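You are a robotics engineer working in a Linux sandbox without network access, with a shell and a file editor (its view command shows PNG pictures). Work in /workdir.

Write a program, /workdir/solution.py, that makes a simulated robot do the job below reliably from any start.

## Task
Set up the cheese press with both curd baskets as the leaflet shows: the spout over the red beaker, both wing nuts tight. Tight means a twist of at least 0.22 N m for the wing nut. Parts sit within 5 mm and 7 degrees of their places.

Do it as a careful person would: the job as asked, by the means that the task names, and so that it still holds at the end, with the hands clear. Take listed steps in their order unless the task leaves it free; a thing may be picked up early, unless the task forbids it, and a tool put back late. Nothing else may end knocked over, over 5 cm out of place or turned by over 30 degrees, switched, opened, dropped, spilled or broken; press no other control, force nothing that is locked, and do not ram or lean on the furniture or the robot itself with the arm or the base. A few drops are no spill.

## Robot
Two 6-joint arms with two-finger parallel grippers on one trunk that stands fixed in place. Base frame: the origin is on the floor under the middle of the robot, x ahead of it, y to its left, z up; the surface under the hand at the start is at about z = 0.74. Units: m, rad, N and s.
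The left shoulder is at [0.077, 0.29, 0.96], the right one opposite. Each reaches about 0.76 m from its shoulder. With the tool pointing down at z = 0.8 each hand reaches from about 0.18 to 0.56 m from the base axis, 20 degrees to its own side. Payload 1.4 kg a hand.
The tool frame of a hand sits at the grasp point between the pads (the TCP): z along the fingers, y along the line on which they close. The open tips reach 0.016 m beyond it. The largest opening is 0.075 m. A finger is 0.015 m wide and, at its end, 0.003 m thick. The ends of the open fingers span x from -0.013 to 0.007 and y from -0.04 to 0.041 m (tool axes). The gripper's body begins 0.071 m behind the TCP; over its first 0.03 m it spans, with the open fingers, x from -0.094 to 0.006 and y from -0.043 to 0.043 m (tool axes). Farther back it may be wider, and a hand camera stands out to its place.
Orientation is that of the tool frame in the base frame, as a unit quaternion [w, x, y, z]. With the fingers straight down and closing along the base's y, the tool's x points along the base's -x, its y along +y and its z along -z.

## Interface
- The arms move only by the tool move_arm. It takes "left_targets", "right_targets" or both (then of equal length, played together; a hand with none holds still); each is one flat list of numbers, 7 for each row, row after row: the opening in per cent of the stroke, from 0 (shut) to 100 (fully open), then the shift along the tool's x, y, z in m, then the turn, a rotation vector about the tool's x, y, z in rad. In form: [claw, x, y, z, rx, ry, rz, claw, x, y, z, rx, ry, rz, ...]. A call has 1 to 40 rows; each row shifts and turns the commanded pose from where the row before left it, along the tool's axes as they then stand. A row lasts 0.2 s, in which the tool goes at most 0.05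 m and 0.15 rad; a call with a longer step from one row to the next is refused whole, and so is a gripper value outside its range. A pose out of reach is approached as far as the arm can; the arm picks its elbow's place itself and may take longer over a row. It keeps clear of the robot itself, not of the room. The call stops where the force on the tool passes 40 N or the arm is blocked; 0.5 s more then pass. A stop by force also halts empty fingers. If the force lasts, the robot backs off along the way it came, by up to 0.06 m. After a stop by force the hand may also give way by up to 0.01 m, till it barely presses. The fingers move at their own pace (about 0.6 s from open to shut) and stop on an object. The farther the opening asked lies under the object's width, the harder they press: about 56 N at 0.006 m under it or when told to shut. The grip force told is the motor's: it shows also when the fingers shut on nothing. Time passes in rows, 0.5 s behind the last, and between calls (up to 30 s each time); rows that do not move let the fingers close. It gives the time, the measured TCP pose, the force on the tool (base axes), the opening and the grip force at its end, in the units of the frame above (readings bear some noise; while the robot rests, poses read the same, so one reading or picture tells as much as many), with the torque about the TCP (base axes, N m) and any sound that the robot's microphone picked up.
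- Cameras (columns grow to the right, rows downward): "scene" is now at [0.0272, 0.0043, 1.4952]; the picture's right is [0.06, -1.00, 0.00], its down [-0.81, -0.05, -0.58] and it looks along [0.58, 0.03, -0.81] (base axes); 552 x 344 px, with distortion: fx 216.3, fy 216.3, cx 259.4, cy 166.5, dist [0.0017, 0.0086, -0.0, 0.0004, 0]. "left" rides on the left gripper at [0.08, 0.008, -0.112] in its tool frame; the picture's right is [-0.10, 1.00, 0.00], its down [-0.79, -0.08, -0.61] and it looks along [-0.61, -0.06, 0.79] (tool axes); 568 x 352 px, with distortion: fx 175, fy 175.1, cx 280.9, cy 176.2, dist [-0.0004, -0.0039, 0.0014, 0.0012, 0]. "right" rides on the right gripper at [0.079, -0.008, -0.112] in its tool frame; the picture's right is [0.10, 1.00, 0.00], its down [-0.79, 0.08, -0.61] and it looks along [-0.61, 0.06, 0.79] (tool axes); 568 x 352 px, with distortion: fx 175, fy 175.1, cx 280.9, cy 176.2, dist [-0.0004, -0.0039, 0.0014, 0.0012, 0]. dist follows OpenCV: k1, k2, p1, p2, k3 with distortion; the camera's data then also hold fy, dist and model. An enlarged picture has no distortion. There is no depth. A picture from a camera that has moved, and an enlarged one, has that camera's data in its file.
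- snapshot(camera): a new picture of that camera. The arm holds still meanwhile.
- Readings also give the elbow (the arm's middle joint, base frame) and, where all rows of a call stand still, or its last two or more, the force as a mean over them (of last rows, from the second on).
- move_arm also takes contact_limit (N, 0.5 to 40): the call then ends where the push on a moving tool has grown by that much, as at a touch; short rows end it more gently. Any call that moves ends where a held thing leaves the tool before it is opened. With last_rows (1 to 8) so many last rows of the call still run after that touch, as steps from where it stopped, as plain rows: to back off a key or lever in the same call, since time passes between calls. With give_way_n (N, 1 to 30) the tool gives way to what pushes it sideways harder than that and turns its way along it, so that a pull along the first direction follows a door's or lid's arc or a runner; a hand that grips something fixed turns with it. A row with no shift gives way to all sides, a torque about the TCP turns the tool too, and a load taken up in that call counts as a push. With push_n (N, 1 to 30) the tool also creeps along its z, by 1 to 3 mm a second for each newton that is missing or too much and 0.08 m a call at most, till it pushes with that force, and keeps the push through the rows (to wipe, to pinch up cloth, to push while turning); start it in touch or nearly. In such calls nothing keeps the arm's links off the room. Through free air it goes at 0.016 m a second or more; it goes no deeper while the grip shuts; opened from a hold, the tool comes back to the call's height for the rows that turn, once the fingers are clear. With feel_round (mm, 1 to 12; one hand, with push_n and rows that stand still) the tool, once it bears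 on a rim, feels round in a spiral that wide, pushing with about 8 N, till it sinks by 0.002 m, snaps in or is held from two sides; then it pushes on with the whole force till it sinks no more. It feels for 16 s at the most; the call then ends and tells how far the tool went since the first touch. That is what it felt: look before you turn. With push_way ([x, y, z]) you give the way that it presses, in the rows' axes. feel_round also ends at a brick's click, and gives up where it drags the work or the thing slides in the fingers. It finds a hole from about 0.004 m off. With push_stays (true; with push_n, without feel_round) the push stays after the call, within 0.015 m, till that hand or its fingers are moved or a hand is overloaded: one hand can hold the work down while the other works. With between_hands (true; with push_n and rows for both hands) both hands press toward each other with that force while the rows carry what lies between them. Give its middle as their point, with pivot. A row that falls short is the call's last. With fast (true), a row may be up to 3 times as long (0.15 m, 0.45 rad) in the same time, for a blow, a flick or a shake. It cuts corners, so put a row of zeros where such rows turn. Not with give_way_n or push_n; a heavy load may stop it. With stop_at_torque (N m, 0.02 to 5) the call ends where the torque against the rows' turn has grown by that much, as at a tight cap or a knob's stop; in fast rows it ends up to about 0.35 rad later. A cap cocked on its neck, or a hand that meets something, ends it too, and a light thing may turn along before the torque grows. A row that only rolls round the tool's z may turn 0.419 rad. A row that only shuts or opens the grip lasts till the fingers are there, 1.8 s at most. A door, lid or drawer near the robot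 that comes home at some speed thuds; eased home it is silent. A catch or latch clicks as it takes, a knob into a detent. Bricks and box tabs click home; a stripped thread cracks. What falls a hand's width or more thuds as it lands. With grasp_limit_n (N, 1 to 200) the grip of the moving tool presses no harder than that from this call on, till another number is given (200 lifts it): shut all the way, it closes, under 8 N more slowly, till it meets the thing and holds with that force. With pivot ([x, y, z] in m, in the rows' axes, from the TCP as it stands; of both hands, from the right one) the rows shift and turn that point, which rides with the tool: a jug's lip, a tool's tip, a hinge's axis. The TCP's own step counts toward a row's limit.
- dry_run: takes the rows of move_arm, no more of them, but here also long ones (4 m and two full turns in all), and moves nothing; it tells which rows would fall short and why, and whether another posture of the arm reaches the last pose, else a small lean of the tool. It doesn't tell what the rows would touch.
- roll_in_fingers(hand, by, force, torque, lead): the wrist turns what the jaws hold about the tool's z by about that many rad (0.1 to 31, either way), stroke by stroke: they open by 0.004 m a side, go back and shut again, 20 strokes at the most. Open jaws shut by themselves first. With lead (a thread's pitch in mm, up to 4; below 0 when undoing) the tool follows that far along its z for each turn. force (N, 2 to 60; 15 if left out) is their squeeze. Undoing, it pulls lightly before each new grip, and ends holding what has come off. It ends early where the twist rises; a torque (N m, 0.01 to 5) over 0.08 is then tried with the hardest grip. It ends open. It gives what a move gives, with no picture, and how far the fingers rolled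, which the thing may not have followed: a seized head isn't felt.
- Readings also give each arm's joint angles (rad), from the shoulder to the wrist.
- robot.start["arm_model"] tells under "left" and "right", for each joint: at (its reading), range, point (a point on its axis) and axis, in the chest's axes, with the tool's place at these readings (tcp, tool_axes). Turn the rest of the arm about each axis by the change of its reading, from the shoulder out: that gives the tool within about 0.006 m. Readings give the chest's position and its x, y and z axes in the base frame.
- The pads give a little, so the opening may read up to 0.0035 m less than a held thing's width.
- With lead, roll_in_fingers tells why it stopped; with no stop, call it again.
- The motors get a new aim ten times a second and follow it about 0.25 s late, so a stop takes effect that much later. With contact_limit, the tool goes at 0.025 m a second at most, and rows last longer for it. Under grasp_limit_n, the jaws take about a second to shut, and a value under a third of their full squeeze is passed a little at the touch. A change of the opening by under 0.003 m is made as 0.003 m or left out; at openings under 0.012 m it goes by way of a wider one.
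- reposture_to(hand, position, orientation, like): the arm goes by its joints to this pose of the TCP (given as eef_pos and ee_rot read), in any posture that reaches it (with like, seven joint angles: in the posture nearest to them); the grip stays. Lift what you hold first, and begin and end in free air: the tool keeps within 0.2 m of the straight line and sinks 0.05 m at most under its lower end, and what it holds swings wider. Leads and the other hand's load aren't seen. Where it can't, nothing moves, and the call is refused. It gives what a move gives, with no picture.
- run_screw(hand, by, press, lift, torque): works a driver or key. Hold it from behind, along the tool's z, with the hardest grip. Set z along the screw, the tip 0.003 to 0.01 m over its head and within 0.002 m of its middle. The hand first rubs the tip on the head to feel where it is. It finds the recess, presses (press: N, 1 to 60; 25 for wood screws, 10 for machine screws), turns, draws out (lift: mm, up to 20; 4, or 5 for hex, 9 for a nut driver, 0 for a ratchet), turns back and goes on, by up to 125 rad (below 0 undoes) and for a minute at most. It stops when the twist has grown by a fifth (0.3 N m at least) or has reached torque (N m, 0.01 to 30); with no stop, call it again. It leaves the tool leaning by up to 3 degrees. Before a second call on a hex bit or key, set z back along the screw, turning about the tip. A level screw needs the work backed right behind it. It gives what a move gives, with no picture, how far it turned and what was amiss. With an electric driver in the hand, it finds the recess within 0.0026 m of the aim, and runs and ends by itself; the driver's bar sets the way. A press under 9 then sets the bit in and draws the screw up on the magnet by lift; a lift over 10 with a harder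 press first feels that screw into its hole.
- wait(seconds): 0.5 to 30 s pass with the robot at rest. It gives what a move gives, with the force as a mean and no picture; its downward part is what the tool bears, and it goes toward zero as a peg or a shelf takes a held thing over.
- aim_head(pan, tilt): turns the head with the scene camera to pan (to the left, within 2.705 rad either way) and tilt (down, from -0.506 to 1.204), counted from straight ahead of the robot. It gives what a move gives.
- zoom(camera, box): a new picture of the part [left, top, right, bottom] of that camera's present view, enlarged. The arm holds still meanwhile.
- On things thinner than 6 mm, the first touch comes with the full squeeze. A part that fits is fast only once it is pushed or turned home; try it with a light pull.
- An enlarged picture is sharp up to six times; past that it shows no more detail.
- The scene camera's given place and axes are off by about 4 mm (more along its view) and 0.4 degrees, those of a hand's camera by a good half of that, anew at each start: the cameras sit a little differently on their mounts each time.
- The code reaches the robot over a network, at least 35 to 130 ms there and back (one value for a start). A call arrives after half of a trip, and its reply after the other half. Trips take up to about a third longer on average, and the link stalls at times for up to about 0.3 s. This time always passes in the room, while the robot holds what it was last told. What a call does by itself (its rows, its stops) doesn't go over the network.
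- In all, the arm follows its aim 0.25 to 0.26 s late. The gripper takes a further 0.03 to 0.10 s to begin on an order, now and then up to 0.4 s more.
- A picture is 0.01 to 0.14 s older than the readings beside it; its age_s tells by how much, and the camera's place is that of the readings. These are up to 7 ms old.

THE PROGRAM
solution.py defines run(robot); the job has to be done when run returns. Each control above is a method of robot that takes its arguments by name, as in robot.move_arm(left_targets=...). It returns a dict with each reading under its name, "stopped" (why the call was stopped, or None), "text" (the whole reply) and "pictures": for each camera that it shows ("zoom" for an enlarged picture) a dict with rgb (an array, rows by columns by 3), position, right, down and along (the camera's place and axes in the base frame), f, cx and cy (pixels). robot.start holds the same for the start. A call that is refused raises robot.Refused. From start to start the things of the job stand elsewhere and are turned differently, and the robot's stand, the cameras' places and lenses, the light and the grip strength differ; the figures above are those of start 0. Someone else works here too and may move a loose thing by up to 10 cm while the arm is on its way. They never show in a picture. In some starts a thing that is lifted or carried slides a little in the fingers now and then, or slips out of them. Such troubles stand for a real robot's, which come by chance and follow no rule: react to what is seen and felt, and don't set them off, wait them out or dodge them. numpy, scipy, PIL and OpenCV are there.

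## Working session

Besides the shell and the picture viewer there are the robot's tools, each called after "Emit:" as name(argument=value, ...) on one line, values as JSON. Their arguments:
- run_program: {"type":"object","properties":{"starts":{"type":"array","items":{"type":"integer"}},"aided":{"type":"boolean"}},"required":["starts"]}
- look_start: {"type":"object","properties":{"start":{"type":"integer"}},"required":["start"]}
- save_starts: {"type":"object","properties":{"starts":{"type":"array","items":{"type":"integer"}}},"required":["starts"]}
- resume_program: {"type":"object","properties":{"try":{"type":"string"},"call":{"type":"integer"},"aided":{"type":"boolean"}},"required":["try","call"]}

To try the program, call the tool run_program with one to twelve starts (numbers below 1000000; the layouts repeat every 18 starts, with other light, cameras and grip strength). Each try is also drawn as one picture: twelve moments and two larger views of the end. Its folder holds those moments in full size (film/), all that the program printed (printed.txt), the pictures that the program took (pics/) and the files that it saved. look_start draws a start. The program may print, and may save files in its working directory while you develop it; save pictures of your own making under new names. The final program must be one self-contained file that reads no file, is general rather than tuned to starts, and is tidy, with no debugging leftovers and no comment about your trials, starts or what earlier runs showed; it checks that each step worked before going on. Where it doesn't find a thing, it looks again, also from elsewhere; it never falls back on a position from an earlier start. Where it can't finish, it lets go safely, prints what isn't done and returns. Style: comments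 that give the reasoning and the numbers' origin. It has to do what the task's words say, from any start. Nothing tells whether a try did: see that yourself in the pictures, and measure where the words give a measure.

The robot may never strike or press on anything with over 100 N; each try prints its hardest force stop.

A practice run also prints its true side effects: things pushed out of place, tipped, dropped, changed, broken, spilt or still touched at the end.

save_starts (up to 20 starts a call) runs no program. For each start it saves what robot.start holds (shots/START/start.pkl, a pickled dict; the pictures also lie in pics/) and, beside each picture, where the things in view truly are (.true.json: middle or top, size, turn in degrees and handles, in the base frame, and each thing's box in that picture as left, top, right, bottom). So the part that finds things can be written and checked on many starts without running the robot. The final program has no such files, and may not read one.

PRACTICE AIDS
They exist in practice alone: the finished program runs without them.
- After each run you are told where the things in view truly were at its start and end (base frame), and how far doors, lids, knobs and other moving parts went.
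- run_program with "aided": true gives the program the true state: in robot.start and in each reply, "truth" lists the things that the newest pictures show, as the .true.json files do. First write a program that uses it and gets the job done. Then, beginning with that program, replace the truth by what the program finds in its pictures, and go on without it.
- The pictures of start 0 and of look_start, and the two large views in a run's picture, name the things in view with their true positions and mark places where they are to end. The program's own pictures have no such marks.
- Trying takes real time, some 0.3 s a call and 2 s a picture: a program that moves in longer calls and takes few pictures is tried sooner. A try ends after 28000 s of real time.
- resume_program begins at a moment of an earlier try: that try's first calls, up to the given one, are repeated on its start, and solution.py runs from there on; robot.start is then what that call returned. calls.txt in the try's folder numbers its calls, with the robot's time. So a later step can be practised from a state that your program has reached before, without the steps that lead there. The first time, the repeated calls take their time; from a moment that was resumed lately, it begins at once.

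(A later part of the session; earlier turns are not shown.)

```bash
cd /workdir; cat src/s4_arm.py src/s5_vision.py
```

```text
# ---------------------------------------------------------------------------- arms
# Links and ranges are those of robot.start["arm_model"], counted alike for both arms, and with
# the third, fourth and fifth joint at zero when the forearm is level and the tool points down.

UPPER_ARM, FOREARM, FOREARM_KINK, WRIST_DROP, SHOULDER_OUT = 0.264, 0.245, 0.06, 0.074, 0.02
DOWN = spin(Y, np.pi)
WRIST_TO_TOOL = shift([-0.044, 0, -0.1663]) @ DOWN
LINKS = shift([[0, 0, 0], [SHOULDER_OUT, 0, 0], [0, 0, UPPER_ARM], [FOREARM, 0, FOREARM_KINK],
               [0, 0, -WRIST_DROP], [0, 0, 0]])
AXES = (Z, Y, Y, Y, X, Z)
# The elbow is straight at -1.33.  Beyond -0.9 it gains under 1 cm of reach, but the tool jumps.
LOWEST = np.array([-2.58, -1.535, -0.9, -3.106, -1.535, -2.059])
HIGHEST = np.array([2.58, 2.059, 1.483, -0.035, 1.535, 2.059])
LEVERS = np.array([0.45, 0.45, 0.35, 0.2, 0.17, 0.08])     # the hand's way per radian, roughly
STIFFNESS = np.array([90, 90, 90, 10, 10, 10])      # N m per radian, from pressing on the table
STROKE = 0.075


def link_poses(foot, joints):
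    """The six links' poses and the tool's, for one set of joint angles or many."""
    poses = [foot]
    for index, (link, axis) in enumerate(zip(LINKS, AXES)):
        poses.append(poses[-1] @ link @ spin(axis, joints[..., index]))
    return poses[1:] + [poses[-1] @ WRIST_TO_TOOL]


def joints_for(foot, tool):
    """The joint angles for tool poses; out of reach, the elbow comes out straight."""
    wrist = inverse(foot) @ tool @ inverse(WRIST_TO_TOOL)
    swing = np.arctan2(wrist[..., 1, 3], wrist[..., 0, 3])
    wrist = spin(Z, -swing) @ wrist
    pitch = np.arctan2(wrist[..., 0, 2], wrist[..., 2, 2])
    side = -np.arcsin(np.clip(wrist[..., 1, 2], -1, 1))
    roll = heading(spin(X, -side) @ spin(Y, -pitch) @ wrist)
    out = wrist[..., 0, 3] - SHOULDER_OUT + WRIST_DROP * np.sin(pitch)
    up = wrist[..., 2, 3] + WRIST_DROP * np.cos(pitch)
    span, forearm = np.hypot(out, up), np.hypot(FOREARM, FOREARM_KINK)
    cosine = (UPPER_ARM ** 2 + span ** 2 - forearm ** 2) / (2 * UPPER_ARM * span)
    shoulder = np.arctan2(out, up) - np.arccos(np.clip(cosine, -1, 1))
    slope = np.arctan2(FOREARM_KINK, FOREARM) - np.arctan2(
        up - UPPER_ARM * np.cos(shoulder), out - UPPER_ARM * np.sin(shoulder))
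    return np.stack([swing, shoulder, slope - shoulder, pitch - slope, side, roll], -1)


def leeway(joints):
    """How far the joints are from the ends of their ranges; negative beyond them."""
    return np.minimum(joints - LOWEST, HIGHEST - joints).min(-1)


def travel_cost(start, end):
    return length((end - start) * LEVERS)


def sag_pattern(joints):
    """How gravity's bending of the joints varies with the posture, for five unknown amounts."""
    slope = joints[..., 1] + joints[..., 2]
    pitch = slope + joints[..., 3]
    pattern = np.zeros(joints.shape + (5,))
    pattern[..., 1, 0] = np.sin(joints[..., 1])
    pattern[..., 1, 1] = pattern[..., 2, 2] = np.cos(slope)
    pattern[..., 3, 3] = np.sin(pitch)
    pattern[..., 4, 4] = np.sin(joints[..., 4]) * np.cos(pitch)
    return pattern


def finger_balls():
    """Balls (x, y, z, radius) that fill the finger on the +y side when the hand is shut.

    In pictures the finger is a wedge: one edge straight at x = 7 mm, the other slanting.  Its
    inner face draws back by 3 degrees, so that the tips touch first.
    """
    balls = []
    for z in (14.5, 9, 3, -5, -14, -25, -37, -50, -62):
        radius = np.interp(z, [-55, -14, 16], [24, 6.5, 3]) / 2
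        back = np.interp(z, [-56, -45, -30, -5, 16], [-94, -66, -47, -24, -8]) + radius
        count = int((7 - radius - back) / (5 + radius)) + 2
        balls += [(x, radius + (16 - z) / 19, z, radius)
                  for x in np.linspace(back, 7 - radius, count)]
    return np.array(balls) * MM


FINGER = finger_balls()
# The gripper's body, its motor, the camera's stalk and the camera, in the tool's axes.
PALM = np.array([(x, y, -80, 17) for x in (-80, -56, -32, -8) for y in (-30, 0, 30)]
                + [(-44, 0, z, 33) for z in (-110, -140)]
                + [(x, 0, -128, 9) for x in (0, 20, 40, 60)]
                + [(89, y, -124, 17) for y in (-7, 7)]) * MM
# Wrist, forearm and upper arm, by the number of the link that they ride on.  The shoulder can
# hide things but not hit them, so its balls are apart.
LIMBS = [(3, np.array([(0, 0, -74, 40), (65, 0, -70, 42), (40, 0, -20, 38)]) * MM),
         (2, np.array([(x, 0, 55, 45) for x in (40, 90, 140, 195, 245)]) * MM),
         (1, np.array([(0, 0, z, 50) for z in (198, 264)]) * MM)]
SHOULDER = [(1, np.array([(0, 0, z, 55) for z in (0, 66, 132)]) * MM)]
# The fingertips' corners in the tool's axes, and the middle of the pads just behind them.
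TIP_CORNERS = np.array([(7, 0, 16), (-8, 0, 16)]) * MM
PAD = np.array([0, 0, 9]) * MM
PLAY = np.array([1.5, 1.5, 1.5, 2.5, 2.5, 2.5]) * 1e-3   # backlash and flex, per joint
MOST_LEAD = sigmas(8, 6, 1, 1)      # friction holds the tool this far off at most


def hand_balls(width):
    finger = FINGER + [0, width / 2, 0, 0]
    return np.concatenate([finger, finger * [1, -1, 1, 1], PALM])


class Arm:
    """One arm: what its readings mean, and how to move it.

    The true joint angles are the readings plus an offset, sag and play; the foot is off too.
    All poses that go in and out are true ones.
    """

    def __init__(self, robot, belief, side):
        self.robot, self.belief, self.side = robot, belief, side
        self.sign = 1 if side == 'left' else -1
        self.foot = shift([0.06, 0.3 * self.sign, 0.96])
        self.errors = np.zeros(20)
        self.offset, self.sag, self.foot_error, self.play = np.split(self.errors, [6, 11, 14])
        self.slots = belief.enrol(self, np.r_[[1 * DEG] * 3, [3.5 * DEG] * 3, [0.004] * 5,
                                              [12 * MM] * 3, PLAY])
        self.joints = None
        self.read(robot.start)
        self.command = self.reading     # the pose last commanded, in the readings' terms
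        self.lead = np.zeros(6)         # a step added to the tool's aim, to make up for friction
        self.opening = self.width
        self.held = None                # the part in the fingers
        self.way = None                 # how the last part was to be taken, till the hand is clear

    @contextmanager
    def as_if_at(self, joints):
        here, self.joints = self.joints, joints
        yield
        self.joints = here

    def read(self, reply):
        w, x, y, z = reply[self.side + '_ee_rot']
        reading = shift(reply[self.side + '_eef_pos'])
        reading[:3, :3] = Rotation.from_quat([x, y, z, w]).as_matrix()
        self.width = reply[self.side + '_width']
        self.squeeze = reply[self.side + '_grasp_force']
        self.wrench = np.r_[reply[self.side + '_force'], reply[self.side + '_moment']]
        self.stand_at(reading)

    def stand_at(self, reading):
        """Takes a new reading.  What is known of the play is lost over about a radian's travel."""
        joints = joints_for(self.foot, reading)
        if self.joints is not None:
            keep = np.exp(-length(joints - self.joints))
            self.play *= keep
            self.belief.fade(slice(self.slots.stop - 6, self.slots.stop), keep,
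                             np.diag(PLAY ** 2 * (1 - keep ** 2)))
        self.reading, self.joints = reading, joints

    def bend(self, joints):
        return self.offset + self.play + sag_pattern(joints) @ self.sag

    def links(self, joints):
        return link_poses(shift(self.foot_error) @ self.foot, joints + self.bend(joints))

    def solve(self, tool):
        """The joint readings at which the tool truly has these poses."""
        joints = joints_for(shift(self.foot_error) @ self.foot, tool)
        return joints - self.bend(joints - self.offset)

    def pose(self):
        return self.links(self.joints)[-1]

    def jacobian(self):
        screws = np.stack([adjoint(link)[:, 3 + axis]
                           for link, axis in zip(self.links(self.joints), AXES)], 1)
        jacobian = np.zeros((6, len(self.belief.cov)))
        jacobian[:, self.slots] = np.hstack([screws, screws @ sag_pattern(self.joints),
                                             np.eye(6, 3), screws])
        return jacobian

    def correct(self, step):
        self.errors += step

    def balls(self, joints, width, limbs=LIMBS):
        """Centres and radii of the balls that fill the hand and the arm."""
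        links = self.links(joints)
        groups = [(links[-1], hand_balls(width))] + [(links[i], balls) for i, balls in limbs]
        return (np.concatenate([carry(pose, balls[:, :3]) for pose, balls in groups], -2),
                np.concatenate([balls[:, 3] for _, balls in groups]))

    def own_room(self, joints, width):
        """The hand's clearance from the plate and the upper arm, as the robot reckons it.

        The robot goes by its readings here, and stops short of a pose that has none.
        """
        links, balls = link_poses(self.foot, joints), hand_balls(width)
        centres = carry(links[-1], balls[:, :3])
        plate = CHASSIS.distance(centres.reshape(-1, 3) - [0, 0, TABLE]).reshape(-1, len(balls))
        local = carry(inverse(links[1]), centres)
        upper_arm = length(local - local.clip(0, [0, 0, UPPER_ARM])) - 0.05
        return (np.minimum(plate, upper_arm) - balls[:, 3]).min(1)

    def droop(self, joints):
        """How far the soft joints yield to the weight of what the hand holds."""
        if not self.held:
            return 0
        *links, tool = self.links(joints)
        load = carry(tool @ self.held.local, self.held.model.middle)
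        levers = [np.cross(link[..., :3, axis], load - link[..., :3, 3])[..., 2]
                  for link, axis in zip(links, AXES)]
        return -9.81 * self.held.model.mass * np.stack(levers, -1) / STIFFNESS

    def led(self, poses, sign=1):
        """The poses with the lead added: its shift in the base's axes, its turn in their own."""
        return shift(sign * self.lead[:3]) @ poses @ nudge(np.r_[0, 0, 0, sign * self.lead[3:]])

    def send(self, joints, **options):
        """Plays these joint readings as rows.  To be stopped or to fall short is a trouble."""
        joints = np.asarray(joints)
        poses = self.led(link_poses(self.foot, joints - self.droop(joints))[-1])
        for first in range(0, len(poses), 40):
            part = poses[first:first + 40]
            steps = gap(np.concatenate([[self.command], part[:-1]]), part)
            rows = np.insert(steps, 0, 100 * np.clip(self.opening / STROKE, 0, 1), 1)
            reply = self.robot.move_arm(**{self.side + '_targets': rows.ravel().tolist()},
                                        **options)
            self.command = part[-1]
            self.read(reply)
            stop = reply['stopped'] or 'out of reach' in reply['text'] and 'short of its aim'
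            if stop:
                self.start_afresh(reply)
                kind = Slip if 'left the tool' in stop else Trouble
                raise kind(f'the {self.side} arm was {stop}')

    def start_afresh(self, reply):
        """After a stop the rows count on from where the tool is.

        A call that only fell short does not tell where its command has ended, so that is set.
        """
        self.command = self.reading
        self.lead[:] = 0
        if not reply['stopped'] and leeway(self.joints) > 0.01:
            with suppress(self.robot.Refused):
                self.read(self.robot.reposture_to(hand=self.side,
                                                  position=reply[self.side + '_eef_pos'],
                                                  orientation=reply[self.side + '_ee_rot'],
                                                  like=reply[self.side + '_joint angles']))

    def aim(self):
        """The joint readings that were last asked for."""
        joints = joints_for(self.foot, self.led(self.command, -1))
        return joints + self.droop(joints + self.droop(joints))

    def follow(self, path, stride):
        """Moves through joint readings, with at most stride (one value a leg) to a row."""
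        path = np.concatenate([[self.aim()], path])
        tools = link_poses(self.foot, path)[-1]
        legs = gap(tools[:-1], tools[1:])
        rows = np.maximum(length(legs[:, :3]) / stride, length(legs[:, 3:]) / np.minimum(
            0.12, 10 * np.asarray(stride)))
        clock = np.r_[0, np.cumsum(rows + 1e-9)]
        ticks = np.linspace(0, clock[-1], int(clock[-1]) + 2)[1:]
        self.send(np.stack([np.interp(ticks, clock, angles) for angles in path.T], 1))

    def reach(self, tools):
        """Like solve, for poses that the arm is to take now."""
        joints = self.solve(tools)
        lowest = LOWEST - [0, 0, 0.25, 0, 0, 0]     # the elbow itself can go straighter
        if np.any(joints < lowest - 0.02) or np.any(joints > HIGHEST + 0.02):
            raise Trouble(f'the {self.side} arm cannot reach that far')
        return joints

    def sweep(self, tools, stride):
        """Moves the tool through these poses."""
        self.follow(self.reach(tools), stride)

    def glide(self, tool, stride=8 * MM):
        """Moves the tool in a straight line."""
        start = self.links(self.aim())[-1]
        step = gap(start, tool)
        count = int(length(step[:3]) / 0.01 + length(step[3:]) / 0.05) + 1
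        self.sweep(start @ nudge(np.outer(np.arange(1, count + 1) / count, step)), stride)

    def miss(self, tool, point):
        """From where the point (tool axes) is to where it would be with the tool at this pose."""
        return carry(tool, point) - carry(self.pose(), point)

    def steer(self, tool, point, onward=0.0, free=False):
        """One step of aiming past friction: takes up most of the miss.

        Except in free air the height is left alone, so that the aim does not wind up against
        what bears the tool.
        """
        level = rise(0 if free else self.miss(tool, point)[2]) @ self.pose()
        self.lead += 0.7 * np.r_[(tool - level)[:3, 3], gap(level, tool)[3:]]
        self.lead = self.lead.clip(-MOST_LEAD, MOST_LEAD)
        self.send([self.solve(rise(onward) @ tool)])

    def settle(self, tool, point=PAD, within=0.5 * MM, tries=6):
        """Moves to the pose and steers till the point is over its place, at about its height."""
        self.glide(tool)
        for _ in range(tries):
            miss, turn = self.miss(tool, point), length(gap(self.pose(), tool)[3:])
            off_height = abs(miss[2]) > within + 1.5 * MM
            if length(miss[:2]) < within and turn < 15 * within and not off_height:
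                break
            self.steer(tool, point, free=off_height)

    def lower(self, tool, point=PAD, stride=3 * MM, push=4 * MM, guided=False):
        """Sinks to the pose unless something bears the tool first; returns the height left.

        The tool is steered on the way, unless the work itself guides it.  It is borne when it
        stalls although the aim has gone on by push (0.75 N a millimetre) beyond the 3 mm that
        friction lets it trail.  From rest, friction may hold it for 8 mm more.
        """
        aim = carry(self.links(self.aim())[-1], point)[2] - carry(tool, point)[2]
        above = -self.miss(tool, point)[2]
        stalled = 0 if guided else -8 * MM
        while above > 0.5 * MM and (stalled < push or above - aim < 3 * MM + push):
            step = np.clip(above, 1.5 * MM, stride)
            if guided:
                self.send([self.solve(rise(aim - step) @ tool)])
            else:
                self.steer(rise(aim) @ tool, point, -step)
            aim, before, above = aim - step, above, -self.miss(tool, point)[2]
            stalled = stalled + step if before - above < 0.4 * step else 0
        return above

    def grip(self, opening, **options):
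        """Opens or shuts the fingers where they are, and waits for them."""
        self.opening = opening
        try:
            self.send([self.aim()] * 2, **options)
        except Trouble:     # the call has ended early, but the arm is at ease now
            self.send([self.aim()] * 2, **options)


# ---------------------------------------------------------------------------- vision

DIRECTIONS = 8      # edge directions that the rough search tells apart


def camera_pose(data):
    pose = shift(data['position'])
    axes = np.array([data['right'], data['down'], data['along']], float).T
    pose[:3, :3] = Rotation.from_matrix(axes).as_matrix()
    return pose


class Camera(Frame):
    """The scene camera, or the one on an arm.  The mounts' doubts are those of the task."""

    def __init__(self, robot, belief, data, arm=None):
        self.robot, self.arm = robot, arm
        self.name = arm.side if arm else 'scene'
        self.f, self.centre = data['f'], np.array([data['cx'], data['cy']])
        self.size = np.array(data['rgb'].shape[1::-1])
        if arm:
            self.mount = (shift([0.0795, 0.00777 * arm.sign, -0.112])
                          @ spin(Z, (90 + 5.58 * arm.sign) * DEG) @ spin(X, -37.73 * DEG))
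            # The pictures' places and the tool's readings differ by a constant millimetre.
            self.bias = shift((arm.reading @ self.mount - camera_pose(data))[:3, 3])
            super().__init__(belief, arm, self.mount, sigmas(2, 3, 0.25, 0.25))
        else:
            super().__init__(belief, None, camera_pose(data), sigmas(4, 6, 0.4, 0.4))

    def pixels(self, points):
        """Where points of the base frame lie in the plain view; those behind it lie far off."""
        local = carry(inverse(self.pose()), points)
        return self.f * local[..., :2] / local[..., 2:].clip(0.01) + self.centre

    def enlarge(self, low, high):
        """A picture of the view's part between these pixels, as large as is still of use."""
        least = 1 / 4 if self.arm else 1 / 6
        low, high = np.clip([low, high], 0, self.size)
        half = self.size * np.clip(((high - low) / self.size).max(), least, 1) / 2
        middle = np.clip((low + high) / 2, half, self.size - half)
        corners = [int(round(value)) for value in (*(middle - half), *(middle + half))]
        for _ in range(3):
            data = self.robot.zoom(camera=self.name, box=corners)['pictures']['zoom']
            if not self.arm:
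                break
            before = self.pose()
            self.arm.stand_at(self.bias @ camera_pose(data) @ inverse(self.mount))
            # A picture is older than the place that it tells, so the arm has to be at rest.
            if length(gap(before, self.pose())[:3]) < 0.6 * MM:
                break
            self.arm.read(self.robot.wait(seconds=0.5))
        return Picture(self, data['rgb'], data['f'], (data['cx'], data['cy']))

    def panorama(self, zoom):
        """The whole view as one picture, put together from zoom by zoom enlarged ones."""
        f, centre, step = zoom * self.f, zoom * self.centre, self.size / zoom
        rgb = np.zeros((*zoom * self.size[::-1], 3), np.uint8)
        for corner in np.array(list(np.ndindex(zoom, zoom))) * step:
            tile = self.enlarge(corner - 2, corner + step + 2)
            scale = f / tile.f
            warp = np.column_stack([np.eye(2) * scale, centre - tile.centre * scale])
            cv2.warpAffine(tile.rgb, warp, rgb.shape[1::-1], rgb, borderMode=cv2.BORDER_TRANSPARENT)
        return Picture(self, rgb, f, centre)


class Picture:
    """An undistorted picture, with the edge measures that fitting needs."""

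    def __init__(self, camera, rgb, f, centre):
        self.camera, self.rgb, self.f, self.centre = camera, rgb, f, np.array(centre)
        self.size = np.array(rgb.shape[1::-1])
        self.smooth = cv2.GaussianBlur(rgb.astype(np.float32), (0, 0), 0.8)
        self.pyramid = []

    def slope(self, *order):
        return cv2.Sobel(self.smooth, -1, *order, scale=1 / 8)

    @cached_property
    def knee(self):
        """An edge counts half where its slope is three times the picture's usual one."""
        return max(3, 3 * np.median(length(self.slope(1, 0)[::4, ::4])))

    def project(self, points):
        """Pixels of points that are given in the camera's axes."""
        return self.f * points[..., :2] / points[..., 2:].clip(0.01) + self.centre

    def inside(self, pixels, border=4):
        return np.all((pixels > border) & (pixels < self.size - 1 - border), -1)

    def strength(self, slope):
        return slope ** 2 / (slope ** 2 + self.knee ** 2)

    def edge_map(self, level):
        """For each direction: the strongest edge across it within 2 ** level pixels or so."""
        if not self.pyramid:
            dx, dy = self.slope(1, 0), self.slope(0, 1)
            xx, xy, yy = (np.einsum('...i,...i->...', a, b) for a, b in ((dx, dx), (dx, dy),
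                                                                          (dy, dy)))
            power = self.strength(np.sqrt(xx + yy))
            normal = np.arctan2(2 * xy, xx - yy) / 2
            self.pyramid.append(np.stack([
                power * np.cos(normal - np.float32(k * np.pi / DIRECTIONS)) ** 6
                for k in range(DIRECTIONS)], -1))
        while len(self.pyramid) <= level:
            self.pyramid.append(cv2.dilate(self.pyramid[-1], np.ones((3, 3)))[::2, ::2].copy())
        return cv2.GaussianBlur(self.pyramid[level], (3, 3), 0)

    def nearest_edges(self, pixels, normals, reach):
        """How far along each normal the best edge lies, and how strong it is."""
        steps = np.arange(-reach - 1, reach + 1.1, 0.5)
        profile = 0
        for aside in (-1.5, 0, 1.5):
            grid = ((pixels + aside * normals[:, ::-1] * [1, -1])[:, None]
                    + steps[:, None] * normals[:, None]).astype(np.float32)
            profile = profile + cv2.remap(self.smooth, grid, None, cv2.INTER_LINEAR,
                                          borderMode=cv2.BORDER_REPLICATE) / 3
        slope = length(profile[:, 2:] - profile[:, :-2])
        before, here, after, steps = slope[:, :-2], slope[:, 1:-1], slope[:, 2:], steps[2:-2]
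        peaks = (here >= before) & (here > after)
        merit = peaks * np.sqrt(here.clip(0, 8 * self.knee)) * np.exp(-(steps / reach) ** 2)
        best = np.arange(len(pixels)), merit.argmax(1)
        curve = np.minimum(before[best] - 2 * here[best] + after[best], -1e-6)
        offset = steps[best[1]] + (0.25 * (before[best] - after[best]) / curve).clip(-0.5, 0.5)
        return offset, self.strength(here[best]) * peaks[best]


class Fit:
    """Fits a model's visible edge points to a picture, near an expected pose."""

    def __init__(self, picture, expected, doubt, outline, rough):
        self.picture, self.expected = picture, expected
        self.doubt = doubt + np.eye(6) * 1e-12
        self.prior = np.linalg.inv(self.doubt)
        self.points, self.tangents, self.edges = outline
        self.distance = np.median(carry(expected, self.points)[:, 2])
        # The edges' places are good to under a pixel, the model only to its roughness.
        self.blur = np.hypot(0.6, rough * picture.f / self.distance)
        trials = [self.refine(pose) for pose in self.rough_poses()]
        _, self.score, self.pose = max(trials, key=lambda trial: trial[0])

    def linearise(self, pose):
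        """The points' pixels, the edges' normals, and the pixels' change for a small step."""
        local = carry(pose, self.points)
        pixels = self.picture.project(local)
        slope = np.concatenate([np.broadcast_to(np.eye(2), (len(local), 2, 2)),
                                -local[:, :2, None] / local[:, 2:, None]], 2)
        slope = (slope * (self.picture.f / local[:, 2:, None])) @ pose[:3, :3]
        along = (slope @ self.tangents[..., None])[..., 0]
        normals = along[:, ::-1] * [-1, 1] / (length(along)[:, None] + 1e-9)
        return pixels, normals, np.concatenate([slope, np.cross(self.points[:, None], slope)], 2)

    def rough_poses(self):
        """Draws poses from the doubt and narrows them down on ever finer edge maps."""
        pixels, normals, moves = (part[::len(self.points) // 120 + 1]
                                  for part in self.linearise(self.expected))
        across = np.einsum('ni,nij->nj', normals, moves)
        stiffness = across.T @ across / len(across)
        direction = np.round(np.arctan2(normals[:, 1], normals[:, 0]) * DIRECTIONS / np.pi)
        spread = np.sqrt(np.trace(stiffness @ self.doubt))
        steps = np.zeros((1, 6))
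        scatter = 2 * self.doubt
        for level in range(int(np.clip(np.log2(spread / 3 + 1e-9), 0, 4)), -1, -1):
            fresh = RANDOM.normal(size=(1500, 6)) @ np.linalg.cholesky(scatter).T
            steps = np.concatenate([steps, steps[np.arange(1500) % len(steps)] + fresh])
            strengths = self.picture.edge_map(level)
            at = np.rint((pixels + np.einsum('nij,kj->kni', moves, steps, optimize=True))
                         / 2 ** level).astype(int).clip(0, np.array(strengths.shape[1::-1]) - 1)
            merit = strengths[at[..., 1], at[..., 0], direction.astype(int) % DIRECTIONS].mean(1)
            ranked = steps[np.argsort(self.penalty(steps) - merit)[:300]]
            kept = []
            while len(ranked) and len(kept) < (12 if level else 5):
                kept.append(ranked[0])
                apart = ranked - ranked[0]
                ranked = ranked[((apart @ stiffness) * apart).sum(1) > (1.5 * 2 ** level) ** 2]
            steps = np.array(kept)
            scatter = np.linalg.inv(self.prior / 2 + stiffness / (0.8 * 2 ** level) ** 2)
        return self.expected @ nudge(np.concatenate([steps, np.zeros((1, 6))]))

    def penalty(self, steps):
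        """A pose five standard deviations off has to match a twentieth of its edges better."""
        return 0.002 * ((steps @ self.prior) * steps).sum(-1)

    def residuals(self, pose, reach):
        pixels, normals, moves = self.linearise(pose)
        offset, strength = self.picture.nearest_edges(pixels, normals, reach)
        return np.einsum('ni,nij->nj', normals, moves), offset, strength

    def refine(self, pose):
        for reach in (5, 4, 3, 3):
            jacobian, offset, strength = self.residuals(pose, reach)
            so_far, step = gap(self.expected, pose), np.zeros(6)
            for _ in range(4):
                miss = (offset - jacobian @ step) / (self.blur * reach / 3)
                weighted = jacobian.T * (strength / (1 + miss ** 2) ** 1.5)
                step = np.linalg.solve(weighted @ jacobian + self.prior,
                                       weighted @ offset - self.prior @ so_far)
            pose = pose @ nudge(step)
        score = np.mean(strength * np.exp(-0.5 * ((offset - jacobian @ step) / self.blur) ** 2))
        return score - self.penalty(gap(self.expected, pose)), score, pose

    def evidence(self):
        """Information and pull at the fitted pose.

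        Each edge as a whole may lie off by the blur, and no fit is trusted below 0.1 mm and
        0.1 degrees; without that, hundreds of points would claim far too much.
        """
        jacobian, offset, strength = self.residuals(self.pose, 3)
        weight = strength / (1 + (offset / self.blur) ** 2) ** 1.5 / 0.6 ** 2
        both = np.column_stack([jacobian, offset])
        member = self.edges == np.unique(self.edges)[:, None]
        sums = member @ (both * weight[:, None])
        normal = (both.T * weight) @ both - sums.T / (member @ weight + 2 / self.blur ** 2) @ sums
        floor = np.diag(sigmas(0.1, 0.1, 0.1, 0.1) ** 2)
        capped = np.linalg.solve(np.eye(6) + normal[:6, :6] @ floor, normal[:6])
        return capped[:, :6], capped[:, 6]
```

```bash
cd /workdir; cat src/s6_world.py src/s6x_search.py
```

```text
# ---------------------------------------------------------------------------- world

FAR = 0.05      # clearances are told apart only up to here
FOUND = 0.4     # a true fit finds 0.55 to 0.95 of a part's edges, a chance one under 0.3


class World:
    """The belief with its members: looking at things, and keeping clear of them."""

    def __init__(self, robot):
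        self.robot = robot
        self.belief = Belief()
        self.arms = [Arm(robot, self.belief, side) for side in ('left', 'right')]
        for arm in self.arms:
            arm.camera = Camera(robot, self.belief, robot.start['pictures'][arm.side], arm)
        # With the head set so, the whole table is in view; it stays, so its errors stay too.
        robot.aim_head(pan=0.1, tilt=0.9)
        self.scene = Camera(robot, self.belief, robot.snapshot(camera='scene')['pictures']['scene'])
        self.table = Thing(self.belief, CHASSIS, rise(TABLE))
        self.things, self.troubles = [self.table], 0
        self.missing = [Thing(self.belief, model, np.eye(4))
                        for model, kind in KINDS.items() for _ in range(kind.count)]

    @contextmanager
    def imagining(self, ghosts):
        things, self.things = self.things, [*self.things, *ghosts]
        try:
            yield
        finally:
            self.things = things

    def lose(self, thing):
        self.things.remove(thing)
        self.missing.append(thing)
        thing.last, thing.vague = thing.pose(), False

    def regain(self, thing):
        self.missing.remove(thing)
        self.things.append(thing)

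    def all(self, model):
        return [thing for thing in self.things if thing.model is model]

    def other(self, arm):
        return self.arms[arm is self.arms[0]]

    def hidden(self, points, eye, ignore=(), arms=None):
        """Which points are hidden from the eye, by things or by the arms."""
        hidden = np.zeros(len(points), bool)
        rays = points - eye
        reach = length(rays)
        rays /= reach[:, None]

        def crossed(centres, radii):
            along = (rays @ (centres - eye).T).clip(0, reach[:, None])
            return length(eye + along[..., None] * rays[:, None] - centres) < radii

        for arm in self.arms if arms is None else arms:
            centres, radii = arm.balls(arm.joints, arm.width, LIMBS + SHOULDER)
            others = length(centres - eye) > 0.04   # not the camera's own case and stalk
            hidden |= crossed(centres[others], radii[others] + 2.5 * MM).any(1)
        for thing in self.things:
            pose, model = thing.pose(), thing.model
            if thing not in ignore and crossed(carry(pose, model.middle)[None], model.radius).any():
                back = inverse(pose)
                hidden |= model.hides(carry(back, points), carry(back, eye))
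        return hidden

    def outline(self, camera, thing, picture=None):
        """The thing's edge points in the camera's view or in a picture, and their share of all."""
        pose, eye = thing.pose(), camera.pose()[:3, 3]
        outline = thing.model.outline(carry(inverse(pose), eye), (picture or camera).f)
        points = carry(pose, outline[0])
        if picture:
            seen = picture.inside(picture.project(carry(inverse(camera.pose()), points)))
        else:
            pixels = camera.pixels(points)
            seen = np.all((pixels > 0) & (pixels < camera.size), 1)
        seen[seen] = ~self.hidden(points[seen], eye, [thing])
        return [part[seen][::seen.sum() // 500 + 1] for part in outline], seen.mean()

    def look(self, camera, things, around=None):
        """Takes one picture of the things, or of the points given, and learns from it.

        Returns each thing's score (the share of its edges found), or None if it is out of view.
        """
        if around is None:
            around = np.concatenate([carry(thing.pose(), self.outline(camera, thing)[0][0])
                                     for thing in things])
        if len(around) < 2:
            return [None] * len(things)
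        picture = self.picture(camera, things[0], around)
        return [self.recognise(picture, thing) for thing in things]

    def picture(self, camera, thing, around):
        """An enlarged picture of these points, with a margin for the doubt about the thing."""
        pixels = camera.pixels(around)
        doubt = self.belief.doubt(camera, thing)
        margin = 3 + 2 * camera.f * np.sqrt(np.trace(doubt[:3, :3])) / length(
            around.mean(0) - camera.pose()[:3, 3])
        return camera.enlarge(pixels.min(0) - margin, pixels.max(0) + margin)

    def fit(self, picture, thing, jolt=0):
        outline, share = self.outline(picture.camera, thing, picture)
        if len(outline[0]) < 18:
            return None
        fit = Fit(picture, self.belief.relative(picture.camera, thing)[0],
                  self.belief.doubt(picture.camera, thing) + jolt, outline, thing.model.rough)
        fit.share = share
        return fit

    def recognise(self, picture, thing):
        """Fits the thing and learns from it.  A clearly better fit farther off means a jolt."""
        fit = self.fit(picture, thing)
        if not fit:
            return None
        # A few points match anywhere, and a rod alone cannot tell a jolt from a flaw in its width.
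        telling = fit.share > 0.15 if thing.model is PRESS else len(fit.points) > 40
        if fit.score < 2 * FOUND and telling:
            jolt = (thing.doubts(4, 4, 7, 7) if thing.parent in self.arms
                    else thing.doubts(1, 1, 1, 1) if thing.parent not in (None, self.table)
                    else thing.rests(4, 5) if thing.model is PRESS else thing.doubts(4, 2, 3, 5))
            jolted = self.fit(picture, thing, jolt)
            if jolted.score > max(fit.score, FOUND) + 0.12:
                thing.loosen(jolt)
                fit = jolted
        if fit.score > FOUND:
            self.belief.fuse(picture.camera, thing, fit.pose, *fit.evidence())
        return fit.score

    def suppose(self, camera, thing, poses, others=(), least=FOUND, share=0):
        """Looks for the thing in several poses on its parent, and then for the others.

        It is found if it has the least score where this share of its edges is in view.
        """
        around = np.concatenate([carry(thing.pose() @ inverse(thing.local) @ pose, thing.model.hull)
                                 for pose in poses])
        picture, first, scores = self.picture(camera, thing, around), thing.local, []
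        for thing.local in poses:
            fit = self.fit(picture, thing)
            possible = (fit and fit.share > share
                        and not self.overlaps(thing, camera.pose() @ fit.pose))
            scores.append(fit.score if possible else 0)
        if max(scores) <= least:
            thing.local = first
            return False
        thing.local = poses[np.argmax(scores)]
        for part in (thing, *others):
            self.recognise(picture, part)
        return True

    def overlaps(self, thing, pose):
        """Whether a good part of the thing would be inside others: then their edges were fitted."""
        others = [other for other in self.things if other is not thing]
        points = carry(pose, thing.model.inside)[:, None]
        return np.mean(self.clearance(points, 0, others) < 0) > 0.25

    def sees(self, camera, thing):
        return (self.look(camera, [thing])[0] or 0) > FOUND

    def confirms(self, arm, thing):
        """False if the hand's camera, or else the scene camera, views its place and misses it."""
        scores = (self.look(camera, [thing])[0] for camera in (arm.camera, self.scene))
        return next((score > FOUND for score in scores if score is not None), True)

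    def clearance(self, centres, radii, things):
        """For each row of balls: the least distance to these things, up to FAR."""
        least = np.full(centres.shape[:-1], FAR) + radii
        for thing in things:
            pose, model = thing.pose(), thing.model
            near = length(centres - carry(pose, model.middle)) < model.radius + least
            if near.any():
                distance = model.distance(carry(inverse(pose), centres[near]))
                least[near] = np.minimum(least[near], distance)
        return (least - radii).min(-1)

    def room(self, arm, joints, width):
        """Clearance of the arm and of what it holds, in each of these postures."""
        centres, radii = arm.balls(joints, width)
        if arm.held:
            load = arm.held.model.hull
            centres = np.concatenate([centres, carry(arm.links(joints)[-1] @ arm.held.local,
                                                     load)], 1)
            radii = np.r_[radii, np.full(len(load), 2 * MM)]
        room = self.clearance(centres, radii, [t for t in self.things if t is not arm.held])
        # A missing part may stand anywhere; the baskets are the tallest.
        floor = TABLE + (BASKET.height if self.missing else 0)
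        room = np.min([room, (centres[..., 2] - radii).min(1) - floor,
                       arm.own_room(joints, width)], 0)
        other = self.other(arm)
        balls = other.balls(other.joints, other.width, LIMBS + SHOULDER)
        for centre, radius in zip(*(part[2 * len(FINGER) - 1::2] for part in balls)):
            if length(centres[:, 0] - centre).min() < 0.45:
                room = np.minimum(room, (length(centres - centre) - radii).min(1) - radius - 0.02)
        return room

    def route(self, arm, goal):
        """Postures from here to the goal and the room at each, by a tree from either end."""
        width = arm.width if arm.held else max(arm.width, arm.opening)
        ends = np.array([arm.aim(), goal])
        end_room = self.room(arm, ends, width)
        lean = tilt(arm.links(ends)[-1] @ arm.held.local).max() if arm.held else None

        def passable(joints):
            # Near the ends there cannot be more room than at them.
            eased = end_room - 2 * MM + 0.12 * travel_cost(joints[:, None], ends)
            good = self.room(arm, joints, width) > np.minimum(wanted * MM, eased.min(1))
            if arm.held:
                good &= tilt(arm.links(joints)[-1] @ arm.held.local) < lean + 15 * DEG
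            return good

        def between(a, b):
            return np.linspace(a, b, int(travel_cost(a, b) / 0.012) + 2)[1:]

        def joined(a, b):
            return passable(between(a, b)[::4]).all() and passable(between(a, b)).all()

        trees = [[ends[0]]], [[ends[1]]]    # each entry is a chain of postures from that end
        for wanted in (25, 25, 18, 12, 12, 8, 8):
            fresh = self.waypoints(arm, ends)
            fresh = fresh[passable(fresh)][:40]
            for node in [goal, *fresh[travel_cost(fresh[:, None], ends).sum(1).argsort()]]:
                chains = []
                for tree in trees:
                    nearest = sorted(tree[1:], key=lambda chain: travel_cost(chain[-1], node))
                    chain = next((c for c in tree[:1] + nearest[:3] if joined(c[-1], node)), None)
                    if chain:
                        tree.append(chain + [node])
                        chains.append(chain)
                if len(chains) == 2:
                    stops = chains[0] + [node] + chains[1][::-1]
                    path = np.concatenate([between(a, b) for a, b in zip(stops, stops[1:])])
                    return path, self.room(arm, path, width)
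        raise Trouble(f'the {arm.side} arm finds no free way')

    def waypoints(self, arm, ends, count=400):
        """Random postures above and between the ends, which keep a load level."""
        tools = arm.links(ends)[-1][RANDOM.integers(2, size=count)]
        places = arm.links(ends[0] + RANDOM.beta(0.4, 0.4, (count, 1)) * (ends[1] - ends[0]))[-1]
        scatter = RANDOM.uniform(0, 1, count) ** 1.5
        tools = spin(Z, RANDOM.normal(0, 1.2 * scatter)) @ tools
        if not arm.held:
            tools = tools @ spin(Y, RANDOM.normal(0, 0.6 * scatter))
        tools[:, :3, 3] = places[:, :3, 3] + RANDOM.normal(0, 0.1, (count, 3)) * scatter[:, None]
        tools[:, 2, 3] += RANDOM.uniform(0, 0.25, count)
        # From a tight place the way out is mostly straight up, or straight back.
        steps, at = RANDOM.uniform(0.01, 0.05) * np.arange(1, 5)[:, None], arm.links(ends)[-1]
        joints = arm.solve(np.concatenate([*rise(steps) @ at, *at @ rise(-steps), tools]))
        return joints[leeway(joints) > 0.02]

    def travel(self, arm, goal):
        """Takes the arm to a tool pose or to joint readings, slower where there is less room."""
        goal = arm.reach(goal) if np.ndim(goal) == 2 else np.asarray(goal, float)
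        arm.lead[:] = 0
        path, room = self.route(arm, goal)
        # The arm cuts corners by about a third of a row, as it follows 0.25 s late.
        arm.follow(path, np.clip(0.8 * room, 8 * MM, 30 * MM if arm.held else 40 * MM))



# ---------------------------------------------------------------------------- search
# A part is first guessed by its tint, then proved by its edges in an enlarged picture.

# Each tint is log(red / green) and log(green / blue), less the blue table's, which takes out the
# light's colour.  The parts are of two woods.
BLUE, PALE, WOOD, BRASS, RED, UNSEEN = 1, 2, 4, 8, 16, 32   # bits, as a pixel may have two
TINTS = [(BLUE, (0, 0)), (PALE, (0.22, 0.3)), (WOOD, (0.36, 0.56)), (WOOD, (0.53, 0.73)),
         (BRASS, (0.43, 1.1)), (RED, (0.8, 0.2))]


class Kind:
    """What to search for: so many of a model, of this tint, alike after a turn by period.

    marks are the points that have to show the tint, and in_view is the share of them that leaves
    its turn beyond doubt.  rests are the ways that it may rest (degrees about its x), and levels
    (mm) the heights that it may rest at.  A rival is a part that could pass for it.  Where the
    part is thin, its tint may blur with the table's into another, the fringe.
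    """

    def __init__(self, model, count, tint, period, in_view=0.6, marks=None, rests=(0,),
                 levels=(0,), rival=None, fringe=0):
        self.model, self.count, self.tint, self.in_view = model, count, tint, in_view
        self.rival, self.fringe, self.small = rival, fringe, int(len(levels) > 1)
        self.marks = model.inside if marks is None else marks
        self.points = np.concatenate([model.inside[:50], self.marks[-50:]])
        turns = spin(Z, np.arange(0, max(period, 1), 15) * DEG)
        poses = np.concatenate([turns[:1 if model.round and not rest else None]
                                @ spin(X, rest * DEG) for rest in rests])
        foot = carry(poses, model.core) * [1, 1, 0]
        foot[:, 2] = carry(poses, model.hull)[..., 2].min(1) * (tilt(poses) > 1)
        self.poses, self.levels = shift(-foot) @ poses, TABLE + np.multiply(levels, MM)
        self.spacing = np.clip(length(model.inside[:, :2]).max() / 10, 2 * MM, 10 * MM)
        around = model.middle + RANDOM.uniform(-1.6, 1.6, (4000, 3)) * model.radius
        self.around = around[abs(model.distance(around) - 3 * self.spacing) < 1.5 * self.spacing]


# In the order of search: a part that could pass for another comes after it, as does a part that
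# may lie on another.  A nut stands, lies on its hub, or leans from its hub onto both wings.
SMALL = (0, 8, 16, PLINTH, 204)     # the table, the parts board, its rails, the press, its bar
# Where the washers would show if the board were the other way round.
BARE = np.concatenate([WASHER.inside[:25] + [0, -y * MM, 0.01] for y in RAILS])
KINDS = {kind.model: kind for kind in (
    Kind(PRESS, 1, WOOD, 360), Kind(LEAFLET, 1, PALE, 360), Kind(BASKET, 2, PALE, 0),
    Kind(TRAY, 1, PALE, 360, in_view=0.7, marks=Model('spout', TRAY.shapes[-1:]).inside),
    Kind(PLATE, 1, PALE, 0), Kind(BAR, 1, WOOD, 180, rival=BOARD),
    Kind(FOLLOWER, 2, WOOD, 0), Kind(BOARD, 1, WOOD, 360, marks=BARE), Kind(BEAKER, 1, RED, 0),
    Kind(WASHER, 2, PALE, 0, levels=SMALL),
    Kind(NUT, 2, BRASS, 360, in_view=0.8, rests=(0, 90, 118), levels=SMALL, fringe=WOOD))}
# After a fall, these two may lie on their sides, from where their usual grasps can right them.
TOPPLED = {model: Kind(model, 0, KINDS[model].tint, 360, rests=(0, 90), levels=(0, PLINTH))
           for model in (BEAKER, BASKET)}


class Search:
    """Searches one camera's whole view."""

    def __init__(self, world, camera, zoom):
        self.world, self.camera = world, camera
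        self.picture = camera.panorama(zoom)
        logs = np.log(self.picture.smooth + 2)
        tints = logs[..., :2] - logs[..., 1:]
        bluish = tints[::4, ::4].reshape(-1, 2)
        tints -= np.median([(-0.15, -0.17), *bluish[bluish.sum(1) < -0.1]], 0)
        names, palette = zip(*TINTS)
        tints = np.uint8(names)[np.array([length(row[:, None] - palette).argmin(1)
                                          for row in tints])]
        # Glare washes a tint out, so there it may also be the next richer one.
        glare = (self.picture.smooth.max(-1) > 240) & (tints & (PALE | WOOD) > 0)
        tints[glare] |= tints[glare] << 1
        blue = cv2.erode(np.uint8(tints == BLUE), np.ones((9, 9)))
        self.table = np.zeros_like(blue)
        if blue.any():
            cv2.fillConvexPoly(self.table, cv2.convexHull(cv2.findNonZero(blue)), 1)
        parts = [thing for thing in world.things if thing is not world.table]
        tints[self.mask(lambda points, eye: world.hidden(points, eye, parts), 2)] = UNSEEN
        self.tints = tints, tints.copy()    # for the large parts and for the small ones
        for thing in parts:
            self.strike_out(thing)

    def behind(self, pixels, level):
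        """The points at this level that lie behind the pixels, 1.6 m off at most."""
        rays = np.insert((pixels - self.picture.centre) / self.picture.f, 2, 1, -1)
        pose = self.camera.pose()
        rays, drop = rays @ pose[:3, :3].T / length(rays)[..., None], level - pose[2, 3]
        return pose[:3, 3] + rays * drop / np.minimum(rays[..., 2:], drop / 1.6)

    def mask(self, hides, margin=1):
        """The pixels where the table is hidden, with a margin of so many times 5 pixels."""
        grid = np.stack(np.meshgrid(*[np.arange(2, size, 5) for size in self.picture.size]), -1)
        eye = self.camera.pose()[:3, 3]
        coarse = np.uint8([hides(row, eye) for row in self.behind(grid, TABLE)])
        coarse = cv2.dilate(coarse, None, iterations=margin)
        return cv2.resize(coarse, self.table.shape[::-1], interpolation=cv2.INTER_NEAREST) > 0

    def strike_out(self, thing):
        """A known thing tells nothing more, but small parts may still lie on a wooden base."""
        back, model = inverse(thing.pose()), thing.model
        mask = self.mask(lambda points, eye: model.hides(carry(back, points), carry(back, eye)))
        large, small = self.tints
        large[mask] = UNSEEN
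        if model in (PRESS, BOARD, BAR):
            small[mask & (small & (PALE | WOOD) == WOOD)] = BLUE
        else:
            small[mask] = UNSEEN

    def pixels(self, points):
        return self.picture.project(carry(inverse(self.camera.pose()), points))

    def tints_at(self, kind, points):
        """The tints that the points show, and which of them are the kind's own."""
        pixels = self.pixels(points)
        x, y = np.moveaxis(np.rint(pixels).astype(int).clip(0, self.picture.size - 1), -1, 0)
        tints = np.where(self.picture.inside(pixels, 0), self.tints[kind.small][y, x], UNSEEN)
        return tints, tints & (kind.tint | kind.fringe) > 0

    def merits(self, kind, pose, places):
        """Up to 1 where the part, shifted there, shows its tint with the table's all round it."""
        tints, own = self.tints_at(kind, places[:, None] + carry(pose, kind.points))
        merits = own.mean(1) + 0.4 * (tints == UNSEEN).mean(1)
        fair = (merits > 0.4) & own.any(1)
        if fair.any():
            eye = carry(inverse(pose), self.camera.pose()[:3, 3] - places[fair].mean(0))
            around = kind.around[~kind.model.hides(kind.around, eye)
                                 & ~kind.model.hides(kind.around, 2 * kind.model.middle - eye)]
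            tints, own = self.tints_at(kind, places[fair, None] + carry(pose, around[:80]))
            merits[fair] -= 0.5 * own.mean(1) + 0.1 * (tints != BLUE).mean(1)
        return merits * fair

    def guesses(self, kind):
        """Poses on a grid near the tint, best first, with their merits and their levels."""
        world = self.world
        near = cv2.dilate(self.tints[kind.small] & kind.tint, np.ones((9, 9))) * self.table
        rows = [np.zeros((0, 5))]   # the merit, the turn's number and the place
        for level in kind.levels:
            cells = np.rint(self.behind(np.argwhere(near)[:, ::-1], level) / kind.spacing)
            cells = np.unique(cells[:, 0] + 1j * cells[:, 1]) * kind.spacing
            places = np.stack([cells.real, cells.imag, np.full(len(cells), level)], 1)
            if level > TABLE:   # there has to be a top face to rest on
                under, over = (world.clearance(places[:, None] + [0, 0, z], 0, world.things)
                               for z in (-4 * MM, 10 * MM))
                places = places[(under < 0) & (over > 8 * MM)]
            for some in np.array_split(places, len(places) // 2000 + 1):
                for number, pose in enumerate(kind.poses):
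                    merits = self.merits(kind, pose, some)
                    rows.append(np.c_[merits, [number] * len(some), some][merits > 0.4])
        rows = np.concatenate(rows)
        rows = rows[np.argsort(-rows[:, 0])[:20000]]
        return shift(rows[:, 2:]) @ kind.poses[rows[:, 1].astype(int)], rows[:, 0], rows[:, 4]

    def leads(self, kind):
        """For each likely place, best first: its best poses, one for each turn."""
        poses, merits, feet = self.guesses(kind)
        middles = self.behind(self.pixels(carry(poses, kind.model.core)), TABLE)
        leads, least = [], 0.7 * merits.max(initial=0) * (not kind.small)
        while len(poses) and merits[0] > least and len(leads) < 4 + 4 * kind.small:
            apart = length(middles - middles[0]) / kind.spacing
            # Along a line of sight, a part rests on the first top face that there is.
            rival = (apart < 8) & (merits > merits[0] - 0.15)
            near = poses[(apart < 8) & (feet > feet[rival].max() - 4 * MM)]
            firsts = np.unique(near[:, :3, :3].round(2) + 0, axis=0, return_index=True)[1]
            leads.append(near[np.sort(firsts)[:10]])
            poses, merits, feet, middles = (part[apart > 12]
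                                            for part in (poses, merits, feet, middles))
        return leads

    def suppose(self, thing, pose):
        thing.put(None, pose, np.zeros((6, 6)))
        thing.loosen(thing.rests(KINDS[thing.model].spacing / MM + 1, 9))

    def trial(self, thing, kind, picture, pose):
        """Fits the thing near the pose.  Returns the fit's worth, whether it is proof, and more."""
        self.suppose(thing, pose)
        fit = self.world.fit(picture, thing)
        if not fit:
            return 0, False, pose, None
        seen = self.camera.pose() @ fit.pose
        worth = fit.score + self.merits(kind, seen, np.zeros((1, 3)))[0]
        tints, own = self.tints_at(kind, carry(seen, kind.marks))
        # True finds reach 1.35 to 1.95 in edges and tints together, others 1.15.
        return worth, (fit.score > FOUND + 0.1 and worth > 1.2 and own.mean() > 0.5
                       and np.mean(tints != UNSEEN) > kind.in_view), pose, fit

    def find(self, thing, kind):
        """Puts a missing thing into the world if it is found; else returns where it might be."""
        world, trials = self.world, []
        leads = self.leads(kind)
        for poses in leads:
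            pixels = self.camera.pixels(carry(poses[0], kind.model.hull * 1.3))
            picture = self.camera.enlarge(pixels.min(0) - 4, pixels.max(0) + 4)
            rivals = [self.trial(rival, KINDS[kind.rival], picture, poses[0] @ spin(Z, turn))[0]
                      for rival in world.missing if rival.model is kind.rival
                      for turn in (90 * DEG, 270 * DEG)]
            trials += [trial for trial in (self.trial(thing, kind, picture, pose) for pose in poses)
                       if trial[0] > max(rivals, default=0)]
            if kind.small and any(proved and worth > 1.4 for worth, proved, *_ in trials):
                break
        _, proved, pose, fit = max(trials, key=lambda trial: trial[0], default=[False] * 4)
        if not proved:
            return [carry(poses[0], kind.model.core) for poses in leads]
        self.suppose(thing, pose)
        thing.loosen(thing.rests(30, 30))
        world.belief.fuse(self.camera, thing, fit.pose, *fit.evidence())
        world.regain(thing)
        self.strike_out(thing)
        return []
```

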